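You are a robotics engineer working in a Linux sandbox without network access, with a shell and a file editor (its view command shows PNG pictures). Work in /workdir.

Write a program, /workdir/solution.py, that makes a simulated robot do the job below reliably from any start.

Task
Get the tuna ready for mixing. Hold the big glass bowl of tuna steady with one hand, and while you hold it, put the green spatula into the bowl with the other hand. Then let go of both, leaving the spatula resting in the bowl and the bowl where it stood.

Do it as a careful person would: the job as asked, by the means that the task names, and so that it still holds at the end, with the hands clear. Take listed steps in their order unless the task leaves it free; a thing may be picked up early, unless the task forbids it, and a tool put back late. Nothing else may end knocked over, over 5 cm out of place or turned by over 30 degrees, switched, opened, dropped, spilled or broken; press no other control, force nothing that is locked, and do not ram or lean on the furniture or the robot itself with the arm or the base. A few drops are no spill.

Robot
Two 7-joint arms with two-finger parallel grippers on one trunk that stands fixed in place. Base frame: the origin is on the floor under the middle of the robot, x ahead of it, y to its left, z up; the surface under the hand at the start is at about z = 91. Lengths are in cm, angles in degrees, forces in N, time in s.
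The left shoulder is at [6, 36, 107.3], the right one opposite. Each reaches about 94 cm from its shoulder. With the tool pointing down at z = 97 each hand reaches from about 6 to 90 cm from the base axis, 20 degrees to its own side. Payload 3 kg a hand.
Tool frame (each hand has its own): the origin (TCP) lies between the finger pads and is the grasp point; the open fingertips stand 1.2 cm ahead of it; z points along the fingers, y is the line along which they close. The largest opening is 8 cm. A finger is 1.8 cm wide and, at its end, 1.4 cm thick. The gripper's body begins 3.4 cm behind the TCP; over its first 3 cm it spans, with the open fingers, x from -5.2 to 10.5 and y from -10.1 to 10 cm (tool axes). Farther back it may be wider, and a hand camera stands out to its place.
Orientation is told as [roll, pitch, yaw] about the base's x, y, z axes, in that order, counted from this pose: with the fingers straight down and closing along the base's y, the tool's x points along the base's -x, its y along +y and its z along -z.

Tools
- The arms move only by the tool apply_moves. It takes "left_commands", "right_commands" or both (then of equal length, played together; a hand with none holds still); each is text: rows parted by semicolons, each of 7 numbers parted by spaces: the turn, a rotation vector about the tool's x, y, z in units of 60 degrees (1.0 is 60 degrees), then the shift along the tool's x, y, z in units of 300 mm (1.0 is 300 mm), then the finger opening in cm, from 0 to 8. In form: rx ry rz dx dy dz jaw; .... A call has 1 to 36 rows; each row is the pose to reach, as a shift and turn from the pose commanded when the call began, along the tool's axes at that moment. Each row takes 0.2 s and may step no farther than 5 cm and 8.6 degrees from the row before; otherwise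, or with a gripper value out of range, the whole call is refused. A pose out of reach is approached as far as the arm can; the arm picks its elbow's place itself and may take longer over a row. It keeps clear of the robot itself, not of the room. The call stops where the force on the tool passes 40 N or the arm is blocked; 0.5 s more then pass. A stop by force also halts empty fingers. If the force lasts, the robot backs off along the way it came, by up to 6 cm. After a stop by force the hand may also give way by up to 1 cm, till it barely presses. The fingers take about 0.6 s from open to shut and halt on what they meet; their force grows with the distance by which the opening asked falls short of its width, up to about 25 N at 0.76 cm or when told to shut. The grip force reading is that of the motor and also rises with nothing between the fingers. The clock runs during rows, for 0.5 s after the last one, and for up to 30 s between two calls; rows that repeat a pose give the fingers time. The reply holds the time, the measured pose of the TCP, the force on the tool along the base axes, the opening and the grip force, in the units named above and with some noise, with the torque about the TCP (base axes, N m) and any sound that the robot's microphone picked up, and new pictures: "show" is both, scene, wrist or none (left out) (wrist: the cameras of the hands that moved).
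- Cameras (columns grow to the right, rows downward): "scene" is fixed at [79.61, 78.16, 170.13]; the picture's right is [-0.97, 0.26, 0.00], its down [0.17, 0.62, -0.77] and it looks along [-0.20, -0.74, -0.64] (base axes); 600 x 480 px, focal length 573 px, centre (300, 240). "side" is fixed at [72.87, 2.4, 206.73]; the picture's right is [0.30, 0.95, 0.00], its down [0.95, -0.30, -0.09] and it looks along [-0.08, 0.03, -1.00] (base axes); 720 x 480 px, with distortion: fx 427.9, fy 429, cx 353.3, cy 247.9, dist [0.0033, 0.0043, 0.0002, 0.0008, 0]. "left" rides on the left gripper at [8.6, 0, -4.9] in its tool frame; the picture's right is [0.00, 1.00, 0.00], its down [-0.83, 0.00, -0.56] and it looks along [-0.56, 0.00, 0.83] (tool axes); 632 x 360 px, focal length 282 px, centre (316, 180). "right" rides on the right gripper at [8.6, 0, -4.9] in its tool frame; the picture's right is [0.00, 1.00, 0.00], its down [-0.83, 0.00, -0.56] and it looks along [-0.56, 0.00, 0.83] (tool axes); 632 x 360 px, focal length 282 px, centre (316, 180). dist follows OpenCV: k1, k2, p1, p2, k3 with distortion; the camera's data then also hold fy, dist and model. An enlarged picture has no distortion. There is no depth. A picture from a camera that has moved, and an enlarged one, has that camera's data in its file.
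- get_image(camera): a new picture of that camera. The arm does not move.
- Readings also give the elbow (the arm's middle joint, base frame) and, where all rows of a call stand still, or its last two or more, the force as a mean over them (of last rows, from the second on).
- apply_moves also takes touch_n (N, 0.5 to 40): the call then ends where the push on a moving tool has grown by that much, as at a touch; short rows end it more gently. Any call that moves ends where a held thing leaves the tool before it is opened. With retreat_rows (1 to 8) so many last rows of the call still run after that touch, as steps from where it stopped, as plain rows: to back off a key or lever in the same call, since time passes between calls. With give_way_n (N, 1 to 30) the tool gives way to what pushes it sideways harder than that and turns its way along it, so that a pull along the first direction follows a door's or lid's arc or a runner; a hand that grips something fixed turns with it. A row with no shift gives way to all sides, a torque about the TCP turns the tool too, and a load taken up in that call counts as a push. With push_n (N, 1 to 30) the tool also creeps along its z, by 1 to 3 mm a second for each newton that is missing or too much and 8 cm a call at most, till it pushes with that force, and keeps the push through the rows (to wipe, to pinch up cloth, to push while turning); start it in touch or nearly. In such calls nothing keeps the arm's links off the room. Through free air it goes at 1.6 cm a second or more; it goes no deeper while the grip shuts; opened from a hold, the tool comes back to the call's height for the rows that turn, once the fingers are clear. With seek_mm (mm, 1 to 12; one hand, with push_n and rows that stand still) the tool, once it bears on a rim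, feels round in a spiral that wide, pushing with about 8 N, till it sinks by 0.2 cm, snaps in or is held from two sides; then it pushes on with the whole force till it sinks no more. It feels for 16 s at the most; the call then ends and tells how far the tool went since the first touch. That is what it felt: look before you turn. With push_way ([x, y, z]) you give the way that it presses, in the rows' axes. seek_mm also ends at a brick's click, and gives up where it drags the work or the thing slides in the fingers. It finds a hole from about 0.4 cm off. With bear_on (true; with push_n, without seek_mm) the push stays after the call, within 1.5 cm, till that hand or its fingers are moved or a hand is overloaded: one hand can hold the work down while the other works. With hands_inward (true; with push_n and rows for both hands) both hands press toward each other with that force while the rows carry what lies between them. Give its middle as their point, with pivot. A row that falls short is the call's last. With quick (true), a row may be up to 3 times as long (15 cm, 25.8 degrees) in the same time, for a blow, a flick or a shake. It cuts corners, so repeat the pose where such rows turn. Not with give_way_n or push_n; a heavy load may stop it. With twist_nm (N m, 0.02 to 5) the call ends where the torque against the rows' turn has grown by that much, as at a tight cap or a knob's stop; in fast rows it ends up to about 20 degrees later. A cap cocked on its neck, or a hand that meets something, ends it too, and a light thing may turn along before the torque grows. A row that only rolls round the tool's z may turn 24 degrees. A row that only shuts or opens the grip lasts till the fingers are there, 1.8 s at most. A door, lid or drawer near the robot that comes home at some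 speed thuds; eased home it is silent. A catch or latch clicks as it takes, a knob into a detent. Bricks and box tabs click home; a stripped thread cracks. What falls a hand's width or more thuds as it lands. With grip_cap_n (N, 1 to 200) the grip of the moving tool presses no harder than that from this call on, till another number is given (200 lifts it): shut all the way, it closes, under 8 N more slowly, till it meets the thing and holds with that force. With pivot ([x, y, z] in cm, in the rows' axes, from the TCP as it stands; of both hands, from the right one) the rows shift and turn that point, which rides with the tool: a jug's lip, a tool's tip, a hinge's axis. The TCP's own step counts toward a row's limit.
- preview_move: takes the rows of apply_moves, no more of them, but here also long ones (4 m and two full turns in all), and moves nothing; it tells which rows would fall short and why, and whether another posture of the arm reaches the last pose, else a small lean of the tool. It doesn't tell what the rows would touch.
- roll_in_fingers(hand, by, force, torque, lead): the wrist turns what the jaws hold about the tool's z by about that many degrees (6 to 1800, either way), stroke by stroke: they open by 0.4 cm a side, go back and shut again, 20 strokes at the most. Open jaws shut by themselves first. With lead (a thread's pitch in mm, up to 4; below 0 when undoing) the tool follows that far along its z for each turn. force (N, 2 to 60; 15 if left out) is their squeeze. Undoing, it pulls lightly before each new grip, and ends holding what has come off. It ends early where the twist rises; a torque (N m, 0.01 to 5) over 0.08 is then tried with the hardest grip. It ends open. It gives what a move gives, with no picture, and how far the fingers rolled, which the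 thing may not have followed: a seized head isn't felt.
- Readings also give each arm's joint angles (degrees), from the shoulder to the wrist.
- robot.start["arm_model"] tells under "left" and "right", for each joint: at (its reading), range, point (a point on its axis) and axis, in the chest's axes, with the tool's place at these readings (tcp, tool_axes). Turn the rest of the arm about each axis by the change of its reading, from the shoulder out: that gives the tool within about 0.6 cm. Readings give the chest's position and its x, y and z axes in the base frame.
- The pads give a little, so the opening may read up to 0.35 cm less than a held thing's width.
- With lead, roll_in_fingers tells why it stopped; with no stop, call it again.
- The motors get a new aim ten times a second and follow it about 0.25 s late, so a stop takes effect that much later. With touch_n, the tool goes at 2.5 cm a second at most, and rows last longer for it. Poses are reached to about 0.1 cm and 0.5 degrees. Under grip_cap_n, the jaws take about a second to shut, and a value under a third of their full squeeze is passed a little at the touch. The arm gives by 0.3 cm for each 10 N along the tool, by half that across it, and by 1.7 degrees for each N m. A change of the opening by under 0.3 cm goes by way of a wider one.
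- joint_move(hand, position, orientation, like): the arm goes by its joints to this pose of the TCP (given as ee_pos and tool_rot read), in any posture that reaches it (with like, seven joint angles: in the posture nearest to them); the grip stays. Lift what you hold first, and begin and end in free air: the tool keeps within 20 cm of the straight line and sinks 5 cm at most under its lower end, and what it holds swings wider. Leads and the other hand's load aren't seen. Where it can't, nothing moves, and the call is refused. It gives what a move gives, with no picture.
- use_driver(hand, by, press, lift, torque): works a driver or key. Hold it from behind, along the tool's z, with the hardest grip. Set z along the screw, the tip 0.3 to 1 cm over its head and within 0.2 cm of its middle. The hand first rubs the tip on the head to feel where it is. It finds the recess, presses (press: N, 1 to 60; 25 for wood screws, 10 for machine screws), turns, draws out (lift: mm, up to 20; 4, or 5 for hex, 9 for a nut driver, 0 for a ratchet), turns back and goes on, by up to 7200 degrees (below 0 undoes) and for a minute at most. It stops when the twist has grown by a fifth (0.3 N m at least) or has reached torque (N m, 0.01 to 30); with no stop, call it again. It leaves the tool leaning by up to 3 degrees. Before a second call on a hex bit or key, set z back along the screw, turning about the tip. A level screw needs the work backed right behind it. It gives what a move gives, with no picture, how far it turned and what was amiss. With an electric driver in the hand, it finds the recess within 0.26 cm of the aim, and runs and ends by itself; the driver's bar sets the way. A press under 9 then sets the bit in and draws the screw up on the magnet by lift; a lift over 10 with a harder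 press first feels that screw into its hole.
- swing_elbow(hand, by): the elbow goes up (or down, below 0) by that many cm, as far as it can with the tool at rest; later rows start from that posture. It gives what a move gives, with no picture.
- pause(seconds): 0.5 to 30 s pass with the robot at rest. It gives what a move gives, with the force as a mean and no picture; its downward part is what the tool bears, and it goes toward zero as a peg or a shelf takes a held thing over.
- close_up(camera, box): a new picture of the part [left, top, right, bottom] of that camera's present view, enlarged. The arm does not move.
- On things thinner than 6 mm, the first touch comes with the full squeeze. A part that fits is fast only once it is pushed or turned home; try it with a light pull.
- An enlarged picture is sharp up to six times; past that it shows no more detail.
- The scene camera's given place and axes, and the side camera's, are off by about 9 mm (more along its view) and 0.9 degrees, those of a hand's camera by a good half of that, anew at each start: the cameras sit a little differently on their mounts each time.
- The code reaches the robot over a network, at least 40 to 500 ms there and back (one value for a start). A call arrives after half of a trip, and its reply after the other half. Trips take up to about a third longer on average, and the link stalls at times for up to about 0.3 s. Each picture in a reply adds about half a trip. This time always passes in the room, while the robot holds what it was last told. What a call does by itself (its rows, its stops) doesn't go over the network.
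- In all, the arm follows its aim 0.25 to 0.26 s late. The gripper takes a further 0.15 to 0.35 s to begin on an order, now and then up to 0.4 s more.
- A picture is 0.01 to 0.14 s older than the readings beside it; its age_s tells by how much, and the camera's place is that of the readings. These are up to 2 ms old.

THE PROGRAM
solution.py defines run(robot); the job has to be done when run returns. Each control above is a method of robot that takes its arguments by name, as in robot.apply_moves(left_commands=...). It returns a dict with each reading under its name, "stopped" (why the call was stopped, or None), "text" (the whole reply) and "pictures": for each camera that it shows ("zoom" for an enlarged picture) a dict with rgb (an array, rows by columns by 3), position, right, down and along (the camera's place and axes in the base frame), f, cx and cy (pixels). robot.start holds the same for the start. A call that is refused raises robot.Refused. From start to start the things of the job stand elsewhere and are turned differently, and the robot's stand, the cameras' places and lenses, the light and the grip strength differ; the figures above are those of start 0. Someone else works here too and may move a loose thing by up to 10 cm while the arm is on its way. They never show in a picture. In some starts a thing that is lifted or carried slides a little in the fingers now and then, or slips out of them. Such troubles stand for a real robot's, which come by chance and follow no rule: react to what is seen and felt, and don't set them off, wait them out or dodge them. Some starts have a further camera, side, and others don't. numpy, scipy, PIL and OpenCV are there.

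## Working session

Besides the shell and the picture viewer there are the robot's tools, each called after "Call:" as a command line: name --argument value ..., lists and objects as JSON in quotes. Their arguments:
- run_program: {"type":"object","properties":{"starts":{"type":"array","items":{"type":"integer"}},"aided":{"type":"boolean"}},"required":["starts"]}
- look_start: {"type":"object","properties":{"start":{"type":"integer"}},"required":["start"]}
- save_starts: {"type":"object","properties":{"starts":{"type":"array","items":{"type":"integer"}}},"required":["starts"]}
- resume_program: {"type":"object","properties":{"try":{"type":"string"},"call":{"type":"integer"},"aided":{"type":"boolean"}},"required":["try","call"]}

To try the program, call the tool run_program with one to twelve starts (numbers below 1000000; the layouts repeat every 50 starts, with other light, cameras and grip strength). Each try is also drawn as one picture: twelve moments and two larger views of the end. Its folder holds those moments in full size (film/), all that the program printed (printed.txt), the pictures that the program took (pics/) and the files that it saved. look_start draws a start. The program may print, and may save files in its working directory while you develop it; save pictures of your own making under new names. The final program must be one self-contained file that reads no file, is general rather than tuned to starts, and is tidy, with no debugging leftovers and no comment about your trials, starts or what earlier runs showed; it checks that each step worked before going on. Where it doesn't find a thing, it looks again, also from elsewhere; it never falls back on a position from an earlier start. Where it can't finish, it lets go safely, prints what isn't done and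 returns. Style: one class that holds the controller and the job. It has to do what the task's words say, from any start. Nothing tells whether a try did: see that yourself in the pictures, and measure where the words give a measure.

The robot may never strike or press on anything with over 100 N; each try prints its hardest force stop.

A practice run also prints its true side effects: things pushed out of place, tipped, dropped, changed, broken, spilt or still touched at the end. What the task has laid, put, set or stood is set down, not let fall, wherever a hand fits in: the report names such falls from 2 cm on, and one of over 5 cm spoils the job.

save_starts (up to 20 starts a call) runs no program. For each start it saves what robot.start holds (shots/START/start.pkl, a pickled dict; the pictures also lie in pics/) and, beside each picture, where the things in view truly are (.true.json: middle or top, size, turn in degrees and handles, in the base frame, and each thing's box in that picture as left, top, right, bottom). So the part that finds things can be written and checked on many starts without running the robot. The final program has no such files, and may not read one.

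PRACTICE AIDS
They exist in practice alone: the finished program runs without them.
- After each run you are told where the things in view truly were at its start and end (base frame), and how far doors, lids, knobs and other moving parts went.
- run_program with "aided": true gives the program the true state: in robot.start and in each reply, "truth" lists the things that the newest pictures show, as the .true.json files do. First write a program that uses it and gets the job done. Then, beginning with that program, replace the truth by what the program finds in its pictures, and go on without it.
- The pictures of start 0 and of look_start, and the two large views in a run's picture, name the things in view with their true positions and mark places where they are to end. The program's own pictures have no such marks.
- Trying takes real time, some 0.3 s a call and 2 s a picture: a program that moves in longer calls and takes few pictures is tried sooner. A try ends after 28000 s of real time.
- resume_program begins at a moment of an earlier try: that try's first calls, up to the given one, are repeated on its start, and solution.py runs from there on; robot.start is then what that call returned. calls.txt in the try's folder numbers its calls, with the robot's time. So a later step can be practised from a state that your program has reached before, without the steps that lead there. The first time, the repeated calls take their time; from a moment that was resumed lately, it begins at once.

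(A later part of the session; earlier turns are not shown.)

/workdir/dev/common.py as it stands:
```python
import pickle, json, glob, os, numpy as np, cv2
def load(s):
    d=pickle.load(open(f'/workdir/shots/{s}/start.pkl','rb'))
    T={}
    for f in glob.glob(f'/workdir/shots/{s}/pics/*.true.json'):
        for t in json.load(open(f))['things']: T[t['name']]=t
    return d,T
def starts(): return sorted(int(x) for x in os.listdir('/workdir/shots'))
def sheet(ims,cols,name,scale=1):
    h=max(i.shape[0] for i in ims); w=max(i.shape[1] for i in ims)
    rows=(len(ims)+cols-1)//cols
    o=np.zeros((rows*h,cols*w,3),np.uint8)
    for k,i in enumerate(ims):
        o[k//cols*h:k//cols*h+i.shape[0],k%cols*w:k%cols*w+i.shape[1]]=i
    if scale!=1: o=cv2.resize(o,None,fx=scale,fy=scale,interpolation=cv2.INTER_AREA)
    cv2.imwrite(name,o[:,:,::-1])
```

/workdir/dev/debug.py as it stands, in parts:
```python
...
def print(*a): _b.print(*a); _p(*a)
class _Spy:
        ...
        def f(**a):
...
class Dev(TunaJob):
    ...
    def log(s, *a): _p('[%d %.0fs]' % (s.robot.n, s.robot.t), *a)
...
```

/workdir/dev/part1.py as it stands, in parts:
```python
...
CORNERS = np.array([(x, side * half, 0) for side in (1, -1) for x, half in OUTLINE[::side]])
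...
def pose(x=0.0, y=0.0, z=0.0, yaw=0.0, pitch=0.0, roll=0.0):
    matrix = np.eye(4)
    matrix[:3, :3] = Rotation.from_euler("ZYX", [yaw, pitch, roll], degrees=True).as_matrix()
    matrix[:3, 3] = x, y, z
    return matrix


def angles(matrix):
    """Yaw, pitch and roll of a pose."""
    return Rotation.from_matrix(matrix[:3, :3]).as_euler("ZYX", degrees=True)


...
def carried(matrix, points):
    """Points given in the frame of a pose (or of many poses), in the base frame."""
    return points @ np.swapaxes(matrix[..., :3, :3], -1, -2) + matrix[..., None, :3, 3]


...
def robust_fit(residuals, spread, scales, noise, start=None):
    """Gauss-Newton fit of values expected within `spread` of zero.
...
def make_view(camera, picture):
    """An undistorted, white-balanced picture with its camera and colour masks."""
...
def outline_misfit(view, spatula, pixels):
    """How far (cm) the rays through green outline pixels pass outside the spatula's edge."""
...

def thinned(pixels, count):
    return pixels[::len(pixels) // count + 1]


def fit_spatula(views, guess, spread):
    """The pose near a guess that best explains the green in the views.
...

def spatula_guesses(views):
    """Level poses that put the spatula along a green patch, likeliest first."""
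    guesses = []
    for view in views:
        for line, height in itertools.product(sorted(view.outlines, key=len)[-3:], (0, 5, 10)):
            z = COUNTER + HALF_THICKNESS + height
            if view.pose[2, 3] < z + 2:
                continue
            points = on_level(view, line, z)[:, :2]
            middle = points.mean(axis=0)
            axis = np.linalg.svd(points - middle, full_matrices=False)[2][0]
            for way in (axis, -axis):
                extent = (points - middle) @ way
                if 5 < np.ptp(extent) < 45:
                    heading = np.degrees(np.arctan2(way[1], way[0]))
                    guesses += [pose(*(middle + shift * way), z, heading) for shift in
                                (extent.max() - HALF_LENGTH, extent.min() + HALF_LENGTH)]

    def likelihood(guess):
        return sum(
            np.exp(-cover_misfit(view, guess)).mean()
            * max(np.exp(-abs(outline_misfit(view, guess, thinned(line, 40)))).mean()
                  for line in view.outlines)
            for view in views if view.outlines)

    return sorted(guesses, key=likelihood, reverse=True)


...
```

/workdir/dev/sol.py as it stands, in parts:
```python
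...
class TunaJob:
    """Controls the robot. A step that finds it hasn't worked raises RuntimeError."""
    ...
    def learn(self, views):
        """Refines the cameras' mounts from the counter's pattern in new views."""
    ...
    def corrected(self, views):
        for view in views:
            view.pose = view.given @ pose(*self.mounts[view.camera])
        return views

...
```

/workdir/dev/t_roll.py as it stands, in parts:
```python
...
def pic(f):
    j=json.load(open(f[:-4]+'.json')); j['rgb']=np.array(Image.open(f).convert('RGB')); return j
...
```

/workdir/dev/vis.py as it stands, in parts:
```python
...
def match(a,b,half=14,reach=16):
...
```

```bash
cd /workdir/runs; cat 010_start11/log.txt | cut -c1-260 | head -40; echo; grep -h "grip \|true\|option\|hold " 010_start57/log.txt 010_start8/log.txt 010_start19/log.txt | cut -c1-220
```

```text
[0 0s] survey bowl [82.75  2.56] ([82.7, 2.2, 96.3], 25.0, 0) spat [ 38.13  23.98  91.55 -57.79   0.     0.  ] ([37.9, 24.1, 91.5], -58.0, 0)
[1 0s] option ('right', 23, (5, 180)) 5.1
[6 10s] spat [ 38.05  24.18  91.55 -57.1    0.     0.  ] ([37.9, 24.1, 91.5], -58.0, 0) agreed 1.00
[9 16s] spat [ 37.54  24.88  91.55 -57.38   0.     0.  ] ([37.9, 24.1, 91.5], -58.0, 0) agreed 1.00
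[13 22s] spat [ 36.77  26.1   91.55 -57.46   0.     0.  ] ([37.9, 24.1, 91.5], -58.0, 0) agreed 1.00
[14 25s] jaws 0 right [ 32.67  32.5   92.32 122.6    4.9    0.  ] w 2.13 41.1 F [0.5, -0.1, 0.5] M [-0.01, 0.0, 0.01] [52.2, 47.4, 25.7, 72.7, -24.3, 68.0, -41.7]
[16 26s] grip [  -6.75   -0.      0.91 -179.68   -2.34   -0.04] spat [ 36.32  26.81  94.3  -57.73  -7.33   0.21] ([37.9, 24.2, 93.5], -58.0, 0) agreed 1.00
[18 28s] grip [  -5.89   -0.03    0.95 -179.66   -4.29   -0.04] spat [ 35.79  27.5  104.85 -57.73  -9.49  -0.08] ([37.8, 24.1, 104.0], -58.0, 0) agreed 1.00
[20 34s] hold left [110   0   0] spat [ 56.9   -6.97 111.17  20.25   8.01   0.11]
[24 38s] bowl [82.57  2.25] ([82.7, 2.2, 96.3], 25.0, 0)
[28 41s] bowl [82.57  2.25] ([82.7, 2.2, 96.3], 25.0, 0)
[32 45s] bowl [82.63  2.25] ([82.7, 2.2, 96.3], 25.0, 0)
[34 52s] jaws 0 left [  78.49   13.46  101.06 -160.6     0.1    14.2 ] w 0.5 21.3 F [-0.9, -1.6, -0.7] M [-0.08, -0.08, -0.33] [20.2, 37.5, -7.4, 75.4, 18.7, 60.4, -154.4]
[38 52s] grip [ -7.37   0.12   1.11 178.88  -4.23   0.33] spat [ 58.21  -6.42 110.77  21.69   8.06   0.68] ([60.2, -5.8, 109.2], 20.0, 18) agreed 0.94
[45 64s] grip [  -9.72    0.      1.06 -179.19    4.72    1.61] spat [ 76.66  -0.11 102.35  18.06  17.04   0.98] ([76.8, 0.0, 102.5], 18.0, 18) agreed 1.00
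[46 66s] before jaws 0 {'force': 3, 'rows': 10} right [  67.94   -3.11  105.65 -159.1   -10.9     1.4 ] w 2.12 41.3 F [-0.2, -0.5, -0.1] M [-0.01, 0.04, -0.01]
[48 68s]    true ([76.1, -0.1, 100.6], 20.0, 26)
[49 71s] before jaws 5.0 {} right [  67.93   -3.07  104.64 -159.2   -11.1     1.3 ] w 2.26 4.4 F [1.8, 1.0, -0.6] M [0.0, -0.01, 0.0]
[51 73s]    true ([76.4, 0.1, 100.3], 20.0, 27)
   call 52 t 74.7 ['right hand out of reach, approached as far as the arm can: row 5 (row 5: the arm would meet the other arm; short by 0.3 cm and 0.0 degrees)']
   call 53 t 75.5 ['right hand out of reach, approached as far as the arm can: row 1 (row 1: the arm would meet the other arm; short by 0.6 cm and 0.0 degrees)']
Looking again: the right arm didn't get where it was sent (None)
   call 54 t 76.5 ['right hand out of reach, approached as far as the arm can: row 2 (row 2: the arm would meet the other arm; short by 0.7 cm and 0.0 degrees)']
Looking again: the right arm didn't get where it was sent (None)
   call 55 t 77.6 ['right hand out of reach, approached as far as the arm can: row 2 (row 2: the arm would meet the other arm; short by 0.8 cm and 0.0 degrees)']
Looking again: the right arm didn't get where it was sent (None)
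   call 56 t 78.6 ['right hand out of reach, approached as far as the arm can: row 2 (row 2: the arm would meet the other arm; short by 0.8 cm and 0.0 degrees)']
Looking again: the right arm didn't get where it was sent (None)
   call 57 t 79.6 ['right hand out of reach, approached as far as the arm can: row 2 (row 2: the arm would meet the other arm; short by 0.7 cm and 0.0 degrees)']
Looking again: the right arm didn't get where it was sent (None)
   call 58 t 80.6 ['right hand out of reach, approached as far as the arm can: row 2 (row 2: the arm would meet the other arm; short by 0.7 cm and 0.0 degrees)']
Looking again: the right arm didn't get where it was sent (None)
   call 59 t 81.7 ['right hand out of reach, approached as far as the arm can: row 2 (row 2: the arm would meet the other arm; short by 0.8 cm and 0.0 degrees)']
Looking again: the right arm didn't get where it was sent (None)
   call 60 t 82.7 ['right hand out of reach, approached as far as the arm can: row 2 (row 2: the arm would meet the other arm; short by 0.8 cm and 0.0 degrees)']
Looking again: the right arm didn't get where it was sent (None)
   call 61 t 83.7 ['right hand out of reach, approached as far as the arm can: row 2 (row 2: the arm would meet the other arm; short by 0.7 cm and 0.0 degrees)']
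Looking again: the right arm didn't get where it was sent (None)
   call 62 t 84.7 ['right hand out of reach, approached as far as the arm can: row 2 (row 2: the arm would meet the other arm; short by 0.7 cm and 0.0 degrees)']
Looking again: the right arm didn't get where it was sent (None)

[1 0s] option ('right', 23, (5, 180)) 6.0
[16 23s] grip [  -6.56   -0.07    1.35 -179.82   -7.38    0.03] spat [  58.59  -10.73   94.45 -156.88  -12.38   -0.03] ([56.0, -11.7, 93.4], -157.0, 1) agreed 1.00
[18 25s] grip [ -6.95  -0.03   1.03 179.95  -4.24   0.02] spat [  58.24  -10.94  104.89 -156.64   -9.24   -0.09] ([55.9, -11.8, 103.9], -157.0, 1) agreed 1.00
[21 32s] hold left [110 180 -10] spat [ 58.93 -16.86 111.43  19.86   7.86  -0.18]
[39 49s] grip [ -8.96   0.36   1.4  179.61   7.92   0.05] spat [ 60.12 -16.8  108.98  20.09  20.02  -0.01] ([60.5, -16.5, 108.7], 19.0, 24) agreed 0.97
[46 61s] grip [ -9.71   0.33   1.32 179.62  10.25  -1.62] spat [ 79.27  -9.88 102.97  19.56  14.36  -1.78] ([79.1, -9.7, 103.2], 19.0, 16) agreed 1.00
[49 66s]    true ([78.2, -9.9, 100.7], 19.0, 27)
[52 71s]    true ([78.5, -9.8, 99.9], 19.0, 24)
[58 82s]    true ([78.5, -9.8, 99.9], 20.0, 24)
[1 0s] option ('left', 23, (35, 180)) 2.4
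[16 23s] grip [-10.84   0.04   0.61 179.93  55.66  -0.03] spat [ 58.4   39.55  90.02 125.94  20.76  -0.01] ([58.7, 39.0, 93.4], 126.0, 1) agreed 0.96
[18 26s] grip [-12.77   0.05  -1.39 179.24  72.7   -0.42] spat [ 57.89  40.2   98.36 126.26  37.8    0.16] ([58.9, 38.8, 104.0], 126.0, 1) agreed 0.95
[21 32s] hold right [-110    0    0] spat [ 57.33  12.53 114.23 -20.01  19.8    0.26]
[39 48s] grip [-11.66  -0.02  -2.14 179.16  76.17  -0.5 ] spat [ 56.48  12.94 114.59 -19.99  23.27   0.3 ] ([54.3, 13.7, 118.8], -20.0, 16) agreed 0.82
[46 60s] grip [-10.46  -0.05  -2.35 179.41  74.23  -0.69] spat [ 74.54   6.2  103.67 -20.48  18.23  -0.21] ([73.1, 6.8, 106.7], -20.0, 18) agreed 0.89
[49 65s]    true ([74.2, 6.2, 102.4], -21.0, 7)
[52 70s]    true ([74.1, 6.5, 102.5], -19.0, 5)
[58 82s]    true ([74.7, 6.1, 100.0], -20.0, 26)
[1 0s] option ('right', 23, (20, 0)) 2.4
[16 26s] grip [ -8.91  -0.19   1.03   0.6  -21.07   0.09] spat [52.59 36.05 93.31 96.2   0.97 -0.28] ([52.9, 36.3, 93.5], 96.0, 1) agreed 1.00
[18 29s] grip [ -8.91  -0.22   1.07   0.03 -21.16   0.32] spat [ 52.63  36.17 103.66  96.69   1.06  -0.49] ([53.0, 36.5, 103.9], 96.0, 1) agreed 1.00
[20 35s] hold left [120   0  20] spat [ 67.28 -14.06 113.22  30.14  15.96   0.18]
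[38 53s] grip [ -9.09   0.04   1.03   1.25 -24.15  -0.65] spat [ 67.46 -14.4  112.78  29.28  18.97   0.78] ([67.6, -14.2, 112.8], 30.0, 19) agreed 0.99
[45 66s] grip [ -9.36   0.09   1.18   2.07 -24.01  -2.03] spat [ 85.22  -4.13 103.01  29.73  15.75   1.09] ([85.0, -4.1, 103.2], 31.0, 16) agreed 1.00
[48 71s]    true ([84.1, -4.4, 100.2], 31.0, 28)
[51 76s]    true ([84.4, -4.4, 99.9], 31.0, 27)
[56 87s]    true ([84.4, -4.4, 99.8], 31.0, 27)
```

View /workdir/runs/010_start11/film.png

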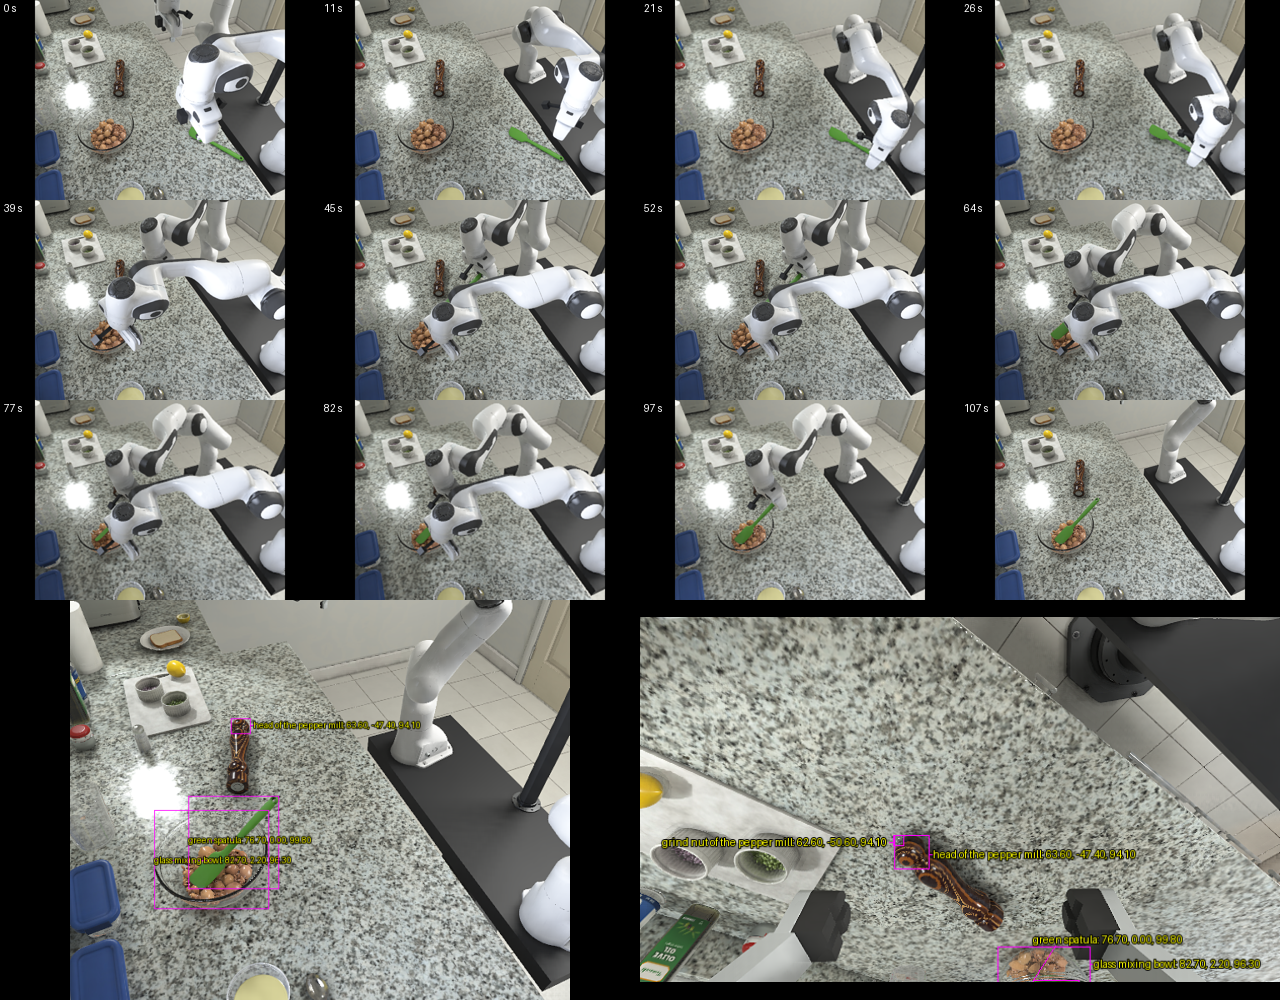

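```bash
cd /workdir/dev && cat > collect2.py <<'E'
# fits of finished aided runs, with their views and the truth
from t_roll import *
from sol import TunaJob
import pickle,re,ast,sys
os.makedirs('cases',exist_ok=True)
for run in sorted(os.listdir('/workdir/runs')):
    R_=f'/workdir/runs/{run}'
    if os.path.exists(f'cases/{run}.pkl') or not os.path.exists(R_+'/log.txt') or run.startswith('009'): continue
    fs=sorted(glob.glob(R_+'/pics/*.png')); cam=lambda f: os.path.basename(f)[4:-4]
    f0=[f for f in fs if os.path.basename(f).startswith('000')]; f1=[f for f in fs if f not in f0]
    calls=[l.split() for l in open(R_+'/calls.txt')]; gi=[int(c[0]) for c in calls if c[-1]=='get_image']
    if len(gi)!=len(f1): print('skip',run,len(gi),len(f1)); continue
    file=dict(zip(gi,f1))
    class R: start={'pictures':{cam(f):None for f in f0}}
    j=TunaJob(R); j.learn([make_view(cam(f),pic(f)) for f in f0])
    out=[]; name=None
    for l in open(R_+'/log.txt'):
        m=re.match(r'\[(\d+) \d+s\] (\w+)',l)
        if not m: continue
        n,kind=int(m[1]),m[2]
        if kind=='option': name=l.split('option ')[1].rsplit(' ',1)[0]
        if kind not in('grip','spat','bowl','survey') or n not in file: continue
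        ns=[n]
        while ns[0]-1 in file and cam(file[ns[0]-1]) not in [cam(file[k]) for k in ns]: ns.insert(0,ns[0]-1)
        V=[make_view(cam(file[k]),pic(file[k])) for k in ns]
        j.learn(V) if kind!='grip' else j.corrected(V)
        tr=re.findall(r'\(\[[^\]]*\], [-\d.]+, [-\d.]+\)',l)
        if kind!='bowl' and tr and len(out)<14:
            for v in V: v.grey=v.tuna=None; v.to_green=v.to_green.astype(np.float16)
            out.append(dict(run=run,n=n,kind=kind,name=name,views=V,truth=ast.literal_eval(tr[-1])))
    pickle.dump(out,open(f'cases/{run}.pkl','wb')); print(run,len(out))
E
python3 collect2.py
python3 - <<'E'
p=open('/workdir/dev/part1.py').read()
print(p[p.index("def thinned"):p.index("def spatula_guesses")])
E
```

```text
008_start1 8
008_start11 14
008_start3 8
008_start7 14
010_start11 7
010_start19 8
010_start57 8
010_start8 8
def thinned(pixels, count):
    return pixels[::len(pixels) // count + 1]


def fit_spatula(views, guess, spread):
    """The pose near a guess that best explains the green in the views.

    `spread` gives the play in x, y, z, yaw, pitch and roll in the guess's frame.
    The result tells how much of the green it explains (`agreed`), how much of the
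    spatula shows (`shown`), in how many views, and all of that in one (`support`).
    """
    used = []
    for view in views:
        near = [line for line in view.outlines
                if outline_misfit(view, guess, thinned(line, 30)).min() < 3]
        if near:
            used.append((view, thinned(np.vstack(near), 100)))
    if not used:
        return SimpleNamespace(pose=guess, agreed=0.0, shown=0.0, views=0, support=0.0)

    def misfit(change):
        moved = guess @ pose(*change)
        return np.concatenate([outline_misfit(view, moved, pixels) for view, pixels in used]
                              + [cover_misfit(view, moved)[::2] for view, _ in used])

    found = guess @ pose(*robust_fit(misfit, spread, (2, 1.5, 1, 0.7, 0.5, 0.4, 0.3, 0.3, 0.3), 0.5))
    explained = np.array([(outline_misfit(view, found, pixels) < 0.45).mean() for view, pixels in used])
    covered = np.array([cover_misfit(view, found) < 0.4 for view, _ in used])
    shares = covered.mean(axis=1)
    return SimpleNamespace(pose=found, agreed=explained @ shares / max(shares.sum(), 1e-9),
                           shown=covered[explained > 0.8].any(axis=0).mean(),
                           views=int(((explained > 0.8) & (shares > 0.25)).sum()),
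                           support=explained ** 2 @ shares)
```

```bash
cd /workdir/dev && cat > t_fit.py <<'E'
from common import *
from part1 import *
import pickle,sys
np.set_printoptions(precision=1,suppress=True,linewidth=200)
C=[c for f in sorted(glob.glob('cases/*.pkl')) for c in pickle.load(open(f,'rb'))]
for c in C:
    for v in c['views']: v.to_green=v.to_green.astype(np.float32)
def fit2(views,guess,spread,about=0,cover=0,s0=0.05,s1=0.004,k=3,fin=1.5):
    used=[]
    for view in views:
        near=[line for line in view.outlines if outline_misfit(view,guess,thinned(line,30)).min()<3]
        if near: used.append((view,thinned(np.vstack(near),100)))
    if not used: return guess
    sig=[s0+s1*np.linalg.norm(carried(guess,CORNERS)-v.pose[:3,3],axis=1).min() for v,_ in used]
    sigma=np.concatenate([np.full(len(p),s) for s,(v,p) in zip(sig,used)])
    ch=lambda c: guess@pose(about)@pose(*c)@pose(-about)
    def misfit(c):
        m=ch(c); return np.concatenate([outline_misfit(v,m,p) for v,p in used])
    return ch(robust_fit(misfit,spread,[np.maximum(s,fin*sigma) for s in (2,1.5,1,.7,.5,.35,.25,.15,.1,.1)],k*sigma))
def truth(c):
    cen,yaw,tilt=c['truth']; return pose(*cen[:2],cen[2]+.05,yaw,tilt)
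def bench(f,kind,show=False,skip=()):
    rng=np.random.default_rng(0); E=[]
    for c in C:
        if c['kind']!=kind: continue
        T=truth(c); V=[v for v in c['views'] if v.camera not in skip]; es=[]
        for k in range(3):
            if kind=='grip': g=T@pose(-9)@pose(rng.normal()*.7,0,rng.normal()*.15,0,(0,8,-8)[k])@pose(9)
            else: g=T@pose(rng.normal()*.4,rng.normal()*.4,0,rng.normal()*1)
            d=np.linalg.inv(T@pose(-9))@f(V,g)@pose(-9); es.append(np.r_[d[:3,3],angles(d)])
        es=np.array(es); E.append(es)
        if show: print(c['run'],c['n'],c['name'],len(V),es[:,0],es[:,2],es[:,4])
    E=abs(np.vstack(E)); return np.percentile(E,[50,90,100],axis=0).T.round(2).tolist()
if __name__=='__main__':
    print('old',bench(lambda V,g: fit_spatula(V,g,(2,.3,2,1.5,12,2)).pose,'grip'))
    for kw in ({},dict(k=5),dict(k=8),dict(s0=.1),dict(fin=3),dict(s1=.002),dict(s0=.1,s1=.002,k=5)):
        print(kw,bench(lambda V,g: fit2(V,g,(1,.3,.3,1.5,10,2),-9,**kw),'grip'))
    bench(lambda V,g: fit2(V,g,(1,.3,.3,1.5,10,2),-9),'grip',True)
    print('old',bench(lambda V,g: fit_spatula(V,g,(2,2,0,8,0,0)).pose,'spat'))
    for kw in ({},dict(k=8),dict(s0=.1,s1=.002,k=5)):
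      for sx in (2,.5):
        print(kw,sx,bench(lambda V,g: fit2(V,g,(sx,2,0,8,0,0),**kw),'spat'))
E
python3 t_fit.py
```

```text
old [[0.63, 2.47, 4.27], [0.07, 0.26, 0.33], [0.43, 1.58, 5.23], [0.27, 1.14, 3.32], [5.18, 18.92, 36.51], [0.12, 1.0, 1.81]]
{} [[0.38, 1.45, 4.45], [0.08, 0.26, 0.33], [0.17, 0.36, 0.76], [0.33, 0.75, 1.66], [1.66, 5.69, 11.67], [0.06, 0.31, 2.88]]
{'k': 5} [[0.37, 1.06, 3.34], [0.06, 0.19, 0.3], [0.1, 0.26, 0.51], [0.18, 0.47, 1.14], [1.88, 5.9, 10.93], [0.03, 0.12, 1.58]]
{'k': 8} [[0.38, 1.0, 1.72], [0.04, 0.14, 0.26], [0.08, 0.21, 0.34], [0.12, 0.27, 0.86], [2.3, 6.77, 10.55], [0.01, 0.05, 0.46]]
{'s0': 0.1} [[0.39, 1.18, 3.86], [0.08, 0.25, 0.36], [0.12, 0.27, 0.72], [0.28, 0.61, 1.25], [1.95, 5.76, 11.04], [0.05, 0.23, 2.51]]
{'fin': 3} [[0.41, 1.26, 4.41], [0.08, 0.3, 0.53], [0.22, 0.42, 0.72], [0.34, 1.83, 2.61], [1.86, 6.64, 12.1], [0.08, 0.82, 3.74]]
{'s1': 0.002} [[0.38, 1.57, 4.54], [0.08, 0.29, 0.55], [0.18, 0.43, 0.77], [0.36, 1.2, 2.4], [1.5, 7.4, 12.71], [0.08, 0.39, 2.83]]
{'s0': 0.1, 's1': 0.002, 'k': 5} [[0.36, 0.94, 2.1], [0.05, 0.2, 0.33], [0.09, 0.22, 0.36], [0.2, 0.4, 1.0], [1.94, 6.37, 12.58], [0.02, 0.11, 1.19]]
008_start1 16 ('left', 23, (35, 180)) 1 [ 0.1  0.6 -0.4] [-0.1 -0.  -0. ] [-1.1  1.5 -2.9]
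008_start1 18 ('left', 23, (35, 180)) 1 [ 0.5 -0.3 -0.6] [-0.  -0.2 -0.1] [ 2.2 -0.4 -2.1]
008_start1 39 ('left', 23, (35, 180)) 4 [-2.3 -1.6 -1.8] [-0.1 -0.1 -0.4] [-4.   2.  -5.1]
008_start1 46 ('left', 23, (35, 180)) 4 [ 0.4  3.5 -1.4] [ 0.1 -0.3 -0.2] [ 1.6 10.5  1.4]
008_start11 16 ('right', 23, (5, 180)) 1 [ 0.3 -0.3 -0.6] [-0.1 -0.2 -0.1] [ 0.6 -1.5 -3. ]
008_start11 18 ('right', 23, (5, 180)) 1 [-0.6  0.1 -0.4] [-0.1 -0.  -0.1] [-2.   1.  -1.4]
008_start11 38 ('right', 23, (5, 180)) 4 [ 0.2  1.  -0.4] [-0.3 -0.1 -0.1] [-1.2  2.8 -2.5]
008_start11 70 ('right', 23, (5, 180)) 4 [0.8 0.6 0.4] [-0.2 -0.3 -0.2] [ 1.5  1.2 -0.2]
008_start11 102 ('right', 23, (5, 180)) 4 [0.8 0.5 0.1] [-0.1 -0.2 -0.2] [ 2.1  0.6 -1. ]
008_start11 134 ('right', 23, (5, 180)) 4 [-0.   0.6 -0.2] [-0.2 -0.1 -0.2] [-0.9  1.8 -2.1]
008_start11 166 ('right', 23, (5, 180)) 4 [0.2 0.9 0.2] [-0.3 -0.2 -0.3] [-0.9  2.7 -1. ]
008_start3 16 ('left', 23, (10, 0)) 1 [-0.5 -0.5 -1. ] [-0.3 -0.5 -0.4] [2.9 4.8 9. ]
008_start3 18 ('left', 23, (10, 0)) 1 [-0.4 -0.4 -1.1] [-0.4 -0.4 -0.3] [4.5 4.4 9.4]
008_start3 38 ('left', 23, (10, 0)) 4 [-0.1 -0.   0. ] [ 0.  -0.  -0.1] [-0.2 -0.2 -0.4]
008_start3 45 ('left', 23, (10, 0)) 4 [-0.2 -0.7 -0.1] [-0.1 -0.2  0.1] [ 0.1  5.8 -3.7]
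008_start7 16 ('right', 23, (5, 180)) 1 [-0.2  0.  -0.1] [ 0.2 -0.1  0. ] [-0.  -0.6 -1.6]
008_start7 62 ('right', 23, (5, 180)) 1 [ 0.3 -0.4  0.1] [-0.2 -0.3 -0.2] [-1.4 -3.2 -2.1]
008_start7 64 ('right', 23, (5, 180)) 1 [ 0.2  0.7 -0.4] [-0.2 -0.2 -0.2] [-1.8  1.  -3.8]
010_start11 16 ('right', 23, (5, 180)) 1 [-1.1 -0.2 -0.4] [-0.1 -0.  -0.1] [-3.7 -0.  -1.5]
010_start11 18 ('right', 23, (5, 180)) 1 [ 0.   0.7 -0.1] [-0.1  0.  -0. ] [1.  5.1 0.2]
010_start11 38 ('right', 23, (5, 180)) 4 [ 0.6  0.4 -0. ] [-0.1 -0.2 -0.3] [ 1.8  1.1 -0.9]
010_start11 45 ('right', 23, (5, 180)) 4 [-0.   1.5 -0. ] [-0.2 -0.3 -0.2] [-0.2  8.8 -0.2]
010_start19 16 ('right', 23, (20, 0)) 1 [-0.3 -4.3  0.2] [-0.2  0.8 -0.1] [ 0.  11.1 -4.9]
010_start19 18 ('right', 23, (20, 0)) 1 [-0.6 -4.3  0.1] [-0.2  0.7 -0.1] [ 0.2 11.7 -4.8]
010_start19 38 ('right', 23, (20, 0)) 4 [-0.7 -4.4 -0.6] [-0.1  0.6  0. ] [ 0.2  8.5 -1.9]
010_start19 45 ('right', 23, (20, 0)) 4 [-0.2 -4.  -0. ] [-0.1  0.6 -0.1] [ 0.   9.8 -1.5]
010_start57 16 ('right', 23, (5, 180)) 1 [1.  0.1 0.6] [-0.3 -0.5 -0.3] [-1.5 -4.9 -3.6]
010_start57 18 ('right', 23, (5, 180)) 1 [-0.2  1.8 -0. ] [-0.2 -0.3 -0.3] [-1.7  3.7 -2.5]
010_start57 39 ('right', 23, (5, 180)) 4 [0.1 0.1 0.1] [-0.  -0.  -0.1] [ 0.   0.2 -0.9]
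010_start57 46 ('right', 23, (5, 180)) 4 [ 0.1  0.  -0. ] [-0.3 -0.2 -0.2] [-0.9 -0.8 -0.7]
010_start8 16 ('left', 23, (35, 180)) 1 [-0.1  2.  -0.5] [-0.2 -0.4 -0.1] [-2.2  0.5 -2.7]
010_start8 18 ('left', 23, (35, 180)) 1 [-0.4  0.2 -1. ] [ 0.1 -0.1 -0.2] [ 1.3  1.9 -2.9]
010_start8 39 ('left', 23, (35, 180)) 4 [ 0.1 -0.8 -1.1] [-0.1  0.3 -0.2] [-1.3  9.3 -4.2]
010_start8 46 ('left', 23, (35, 180)) 4 [-0.   0.2 -0.5] [-0.  -0.2  0. ] [-1.4  6.4 -2. ]
old [[0.28, 1.11, 2.14], [0.07, 0.19, 0.25], [0.0, 0.0, 0.0], [0.43, 0.64, 0.93], [0.0, 0.0, 0.0], [0.0, 0.0, 0.0]]
{} 2 [[0.14, 0.37, 0.8], [0.06, 0.15, 0.26], [0.0, 0.0, 0.0], [0.4, 0.64, 1.36], [0.0, 0.0, 0.0], [0.0, 0.0, 0.0]]
{} 0.5 [[0.12, 0.3, 0.57], [0.06, 0.15, 0.26], [0.0, 0.0, 0.0], [0.39, 0.64, 1.37], [0.0, 0.0, 0.0], [0.0, 0.0, 0.0]]
{'k': 8} 2 [[0.11, 0.26, 0.39], [0.06, 0.15, 0.26], [0.0, 0.0, 0.0], [0.36, 0.63, 1.19], [0.0, 0.0, 0.0], [0.0, 0.0, 0.0]]
{'k': 8} 0.5 [[0.23, 0.54, 1.12], [0.06, 0.15, 0.26], [0.0, 0.0, 0.0], [0.36, 0.63, 1.27], [0.0, 0.0, 0.0], [0.0, 0.0, 0.0]]
{'s0': 0.1, 's1': 0.002, 'k': 5} 2 [[0.11, 0.28, 0.44], [0.07, 0.15, 0.25], [0.0, 0.0, 0.0], [0.38, 0.67, 1.37], [0.0, 0.0, 0.0], [0.0, 0.0, 0.0]]
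{'s0': 0.1, 's1': 0.002, 'k': 5} 0.5 [[0.18, 0.49, 0.87], [0.07, 0.15, 0.25], [0.0, 0.0, 0.0], [0.39, 0.67, 1.4], [0.0, 0.0, 0.0], [0.0, 0.0, 0.0]]
```

```bash
cd /workdir/dev && cat > t_fit2.py <<'E'
from t_fit import *
def fit3(views,guess,spread,about=0,s0=0.05,s1=0.004,k=4,fin=1.5,sat=3,sched=(2,1.5,1,.7,.5,.35,.25,.15,.1,.1),starts=(0,)):
    used=[]
    for view in views:
        near=[line for line in view.outlines if outline_misfit(view,guess,thinned(line,30)).min()<3]
        if near: used.append((view,thinned(np.vstack(near),100)))
    if not used: return guess
    sig=[s0+s1*np.linalg.norm(carried(guess,CORNERS)-v.pose[:3,3],axis=1).min() for v,_ in used]
    sigma=np.concatenate([np.full(len(p),s) for s,(v,p) in zip(sig,used)])
    ch=lambda c: guess@pose(about)@pose(*c)@pose(-about)
    def misfit(c):
        m=ch(c); e=np.concatenate([outline_misfit(v,m,p) for v,p in used])/sigma
        return np.where(e<0,sat*np.tanh(e/sat),e)
    sp=np.array(spread,float)
    def cost(c):
        e=misfit(c); return (fin**2*(e/fin)**2/(1+(e/fin)**2)).sum()/k**2+((c/np.where(sp>0,sp,1))**2).sum()
    return ch(min((robust_fit(misfit,spread,[np.maximum(s/sigma,fin) for s in sched],k,(0,0,0,0,p,0)) for p in starts),key=cost))
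if __name__=='__main__':
  for kw in ({},dict(sat=1.5),dict(sat=6),dict(sat=1.5,k=2.5),dict(sat=2,sched=(1,.7,.5,.35,.25,.15,.1,.1,.1,.1,.1,.1)),dict(sat=2,starts=(0,-9,9)),dict(sat=2,k=2.5,starts=(0,-9,9)),dict(sat=2,k=2.5,s0=.1,s1=.003,starts=(0,-9,9))):
    print(kw,bench(lambda V,g: fit3(V,g,(1,.3,.3,1.5,10,2),-9,**kw),'grip'),flush=True)
E
python3 t_fit2.py
```

```text
{} [[0.3, 1.02, 4.15], [0.07, 0.27, 0.52], [0.1, 0.24, 0.71], [0.24, 0.63, 1.18], [1.58, 5.93, 14.87], [0.04, 0.17, 2.32]]
{'sat': 1.5} [[0.31, 0.97, 4.21], [0.07, 0.21, 0.3], [0.09, 0.23, 0.77], [0.23, 0.55, 0.83], [1.72, 8.17, 15.03], [0.03, 0.14, 2.41]]
{'sat': 6} [[0.35, 1.05, 4.13], [0.08, 0.28, 0.43], [0.12, 0.27, 0.69], [0.25, 0.64, 1.34], [1.61, 5.17, 10.88], [0.04, 0.18, 2.29]]
{'sat': 1.5, 'k': 2.5} [[0.25, 0.9, 4.58], [0.08, 0.29, 0.43], [0.12, 0.24, 0.89], [0.32, 0.76, 1.73], [1.49, 7.65, 15.11], [0.06, 0.27, 3.43]]
{'sat': 2, 'sched': (1, 0.7, 0.5, 0.35, 0.25, 0.15, 0.1, 0.1, 0.1, 0.1, 0.1, 0.1)} [[0.32, 1.02, 3.46], [0.07, 0.22, 0.3], [0.1, 0.23, 0.47], [0.23, 0.5, 1.04], [1.64, 6.5, 14.0], [0.03, 0.12, 2.09]]
{'sat': 2, 'starts': (0, -9, 9)} [[0.3, 0.81, 1.53], [0.08, 0.25, 0.33], [0.09, 0.23, 0.31], [0.26, 0.68, 1.06], [1.5, 6.08, 15.6], [0.04, 0.18, 2.36]]
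{'sat': 2, 'k': 2.5, 'starts': (0, -9, 9)} [[0.25, 0.79, 1.53], [0.08, 0.34, 0.58], [0.12, 0.24, 0.3], [0.34, 0.87, 1.78], [0.91, 3.65, 16.41], [0.07, 0.32, 3.35]]
{'sat': 2, 'k': 2.5, 's0': 0.1, 's1': 0.003, 'starts': (0, -9, 9)} [[0.25, 0.71, 1.49], [0.08, 0.31, 0.56], [0.12, 0.24, 0.32], [0.32, 1.1, 1.93], [1.26, 3.77, 16.29], [0.06, 0.32, 2.97]]
```

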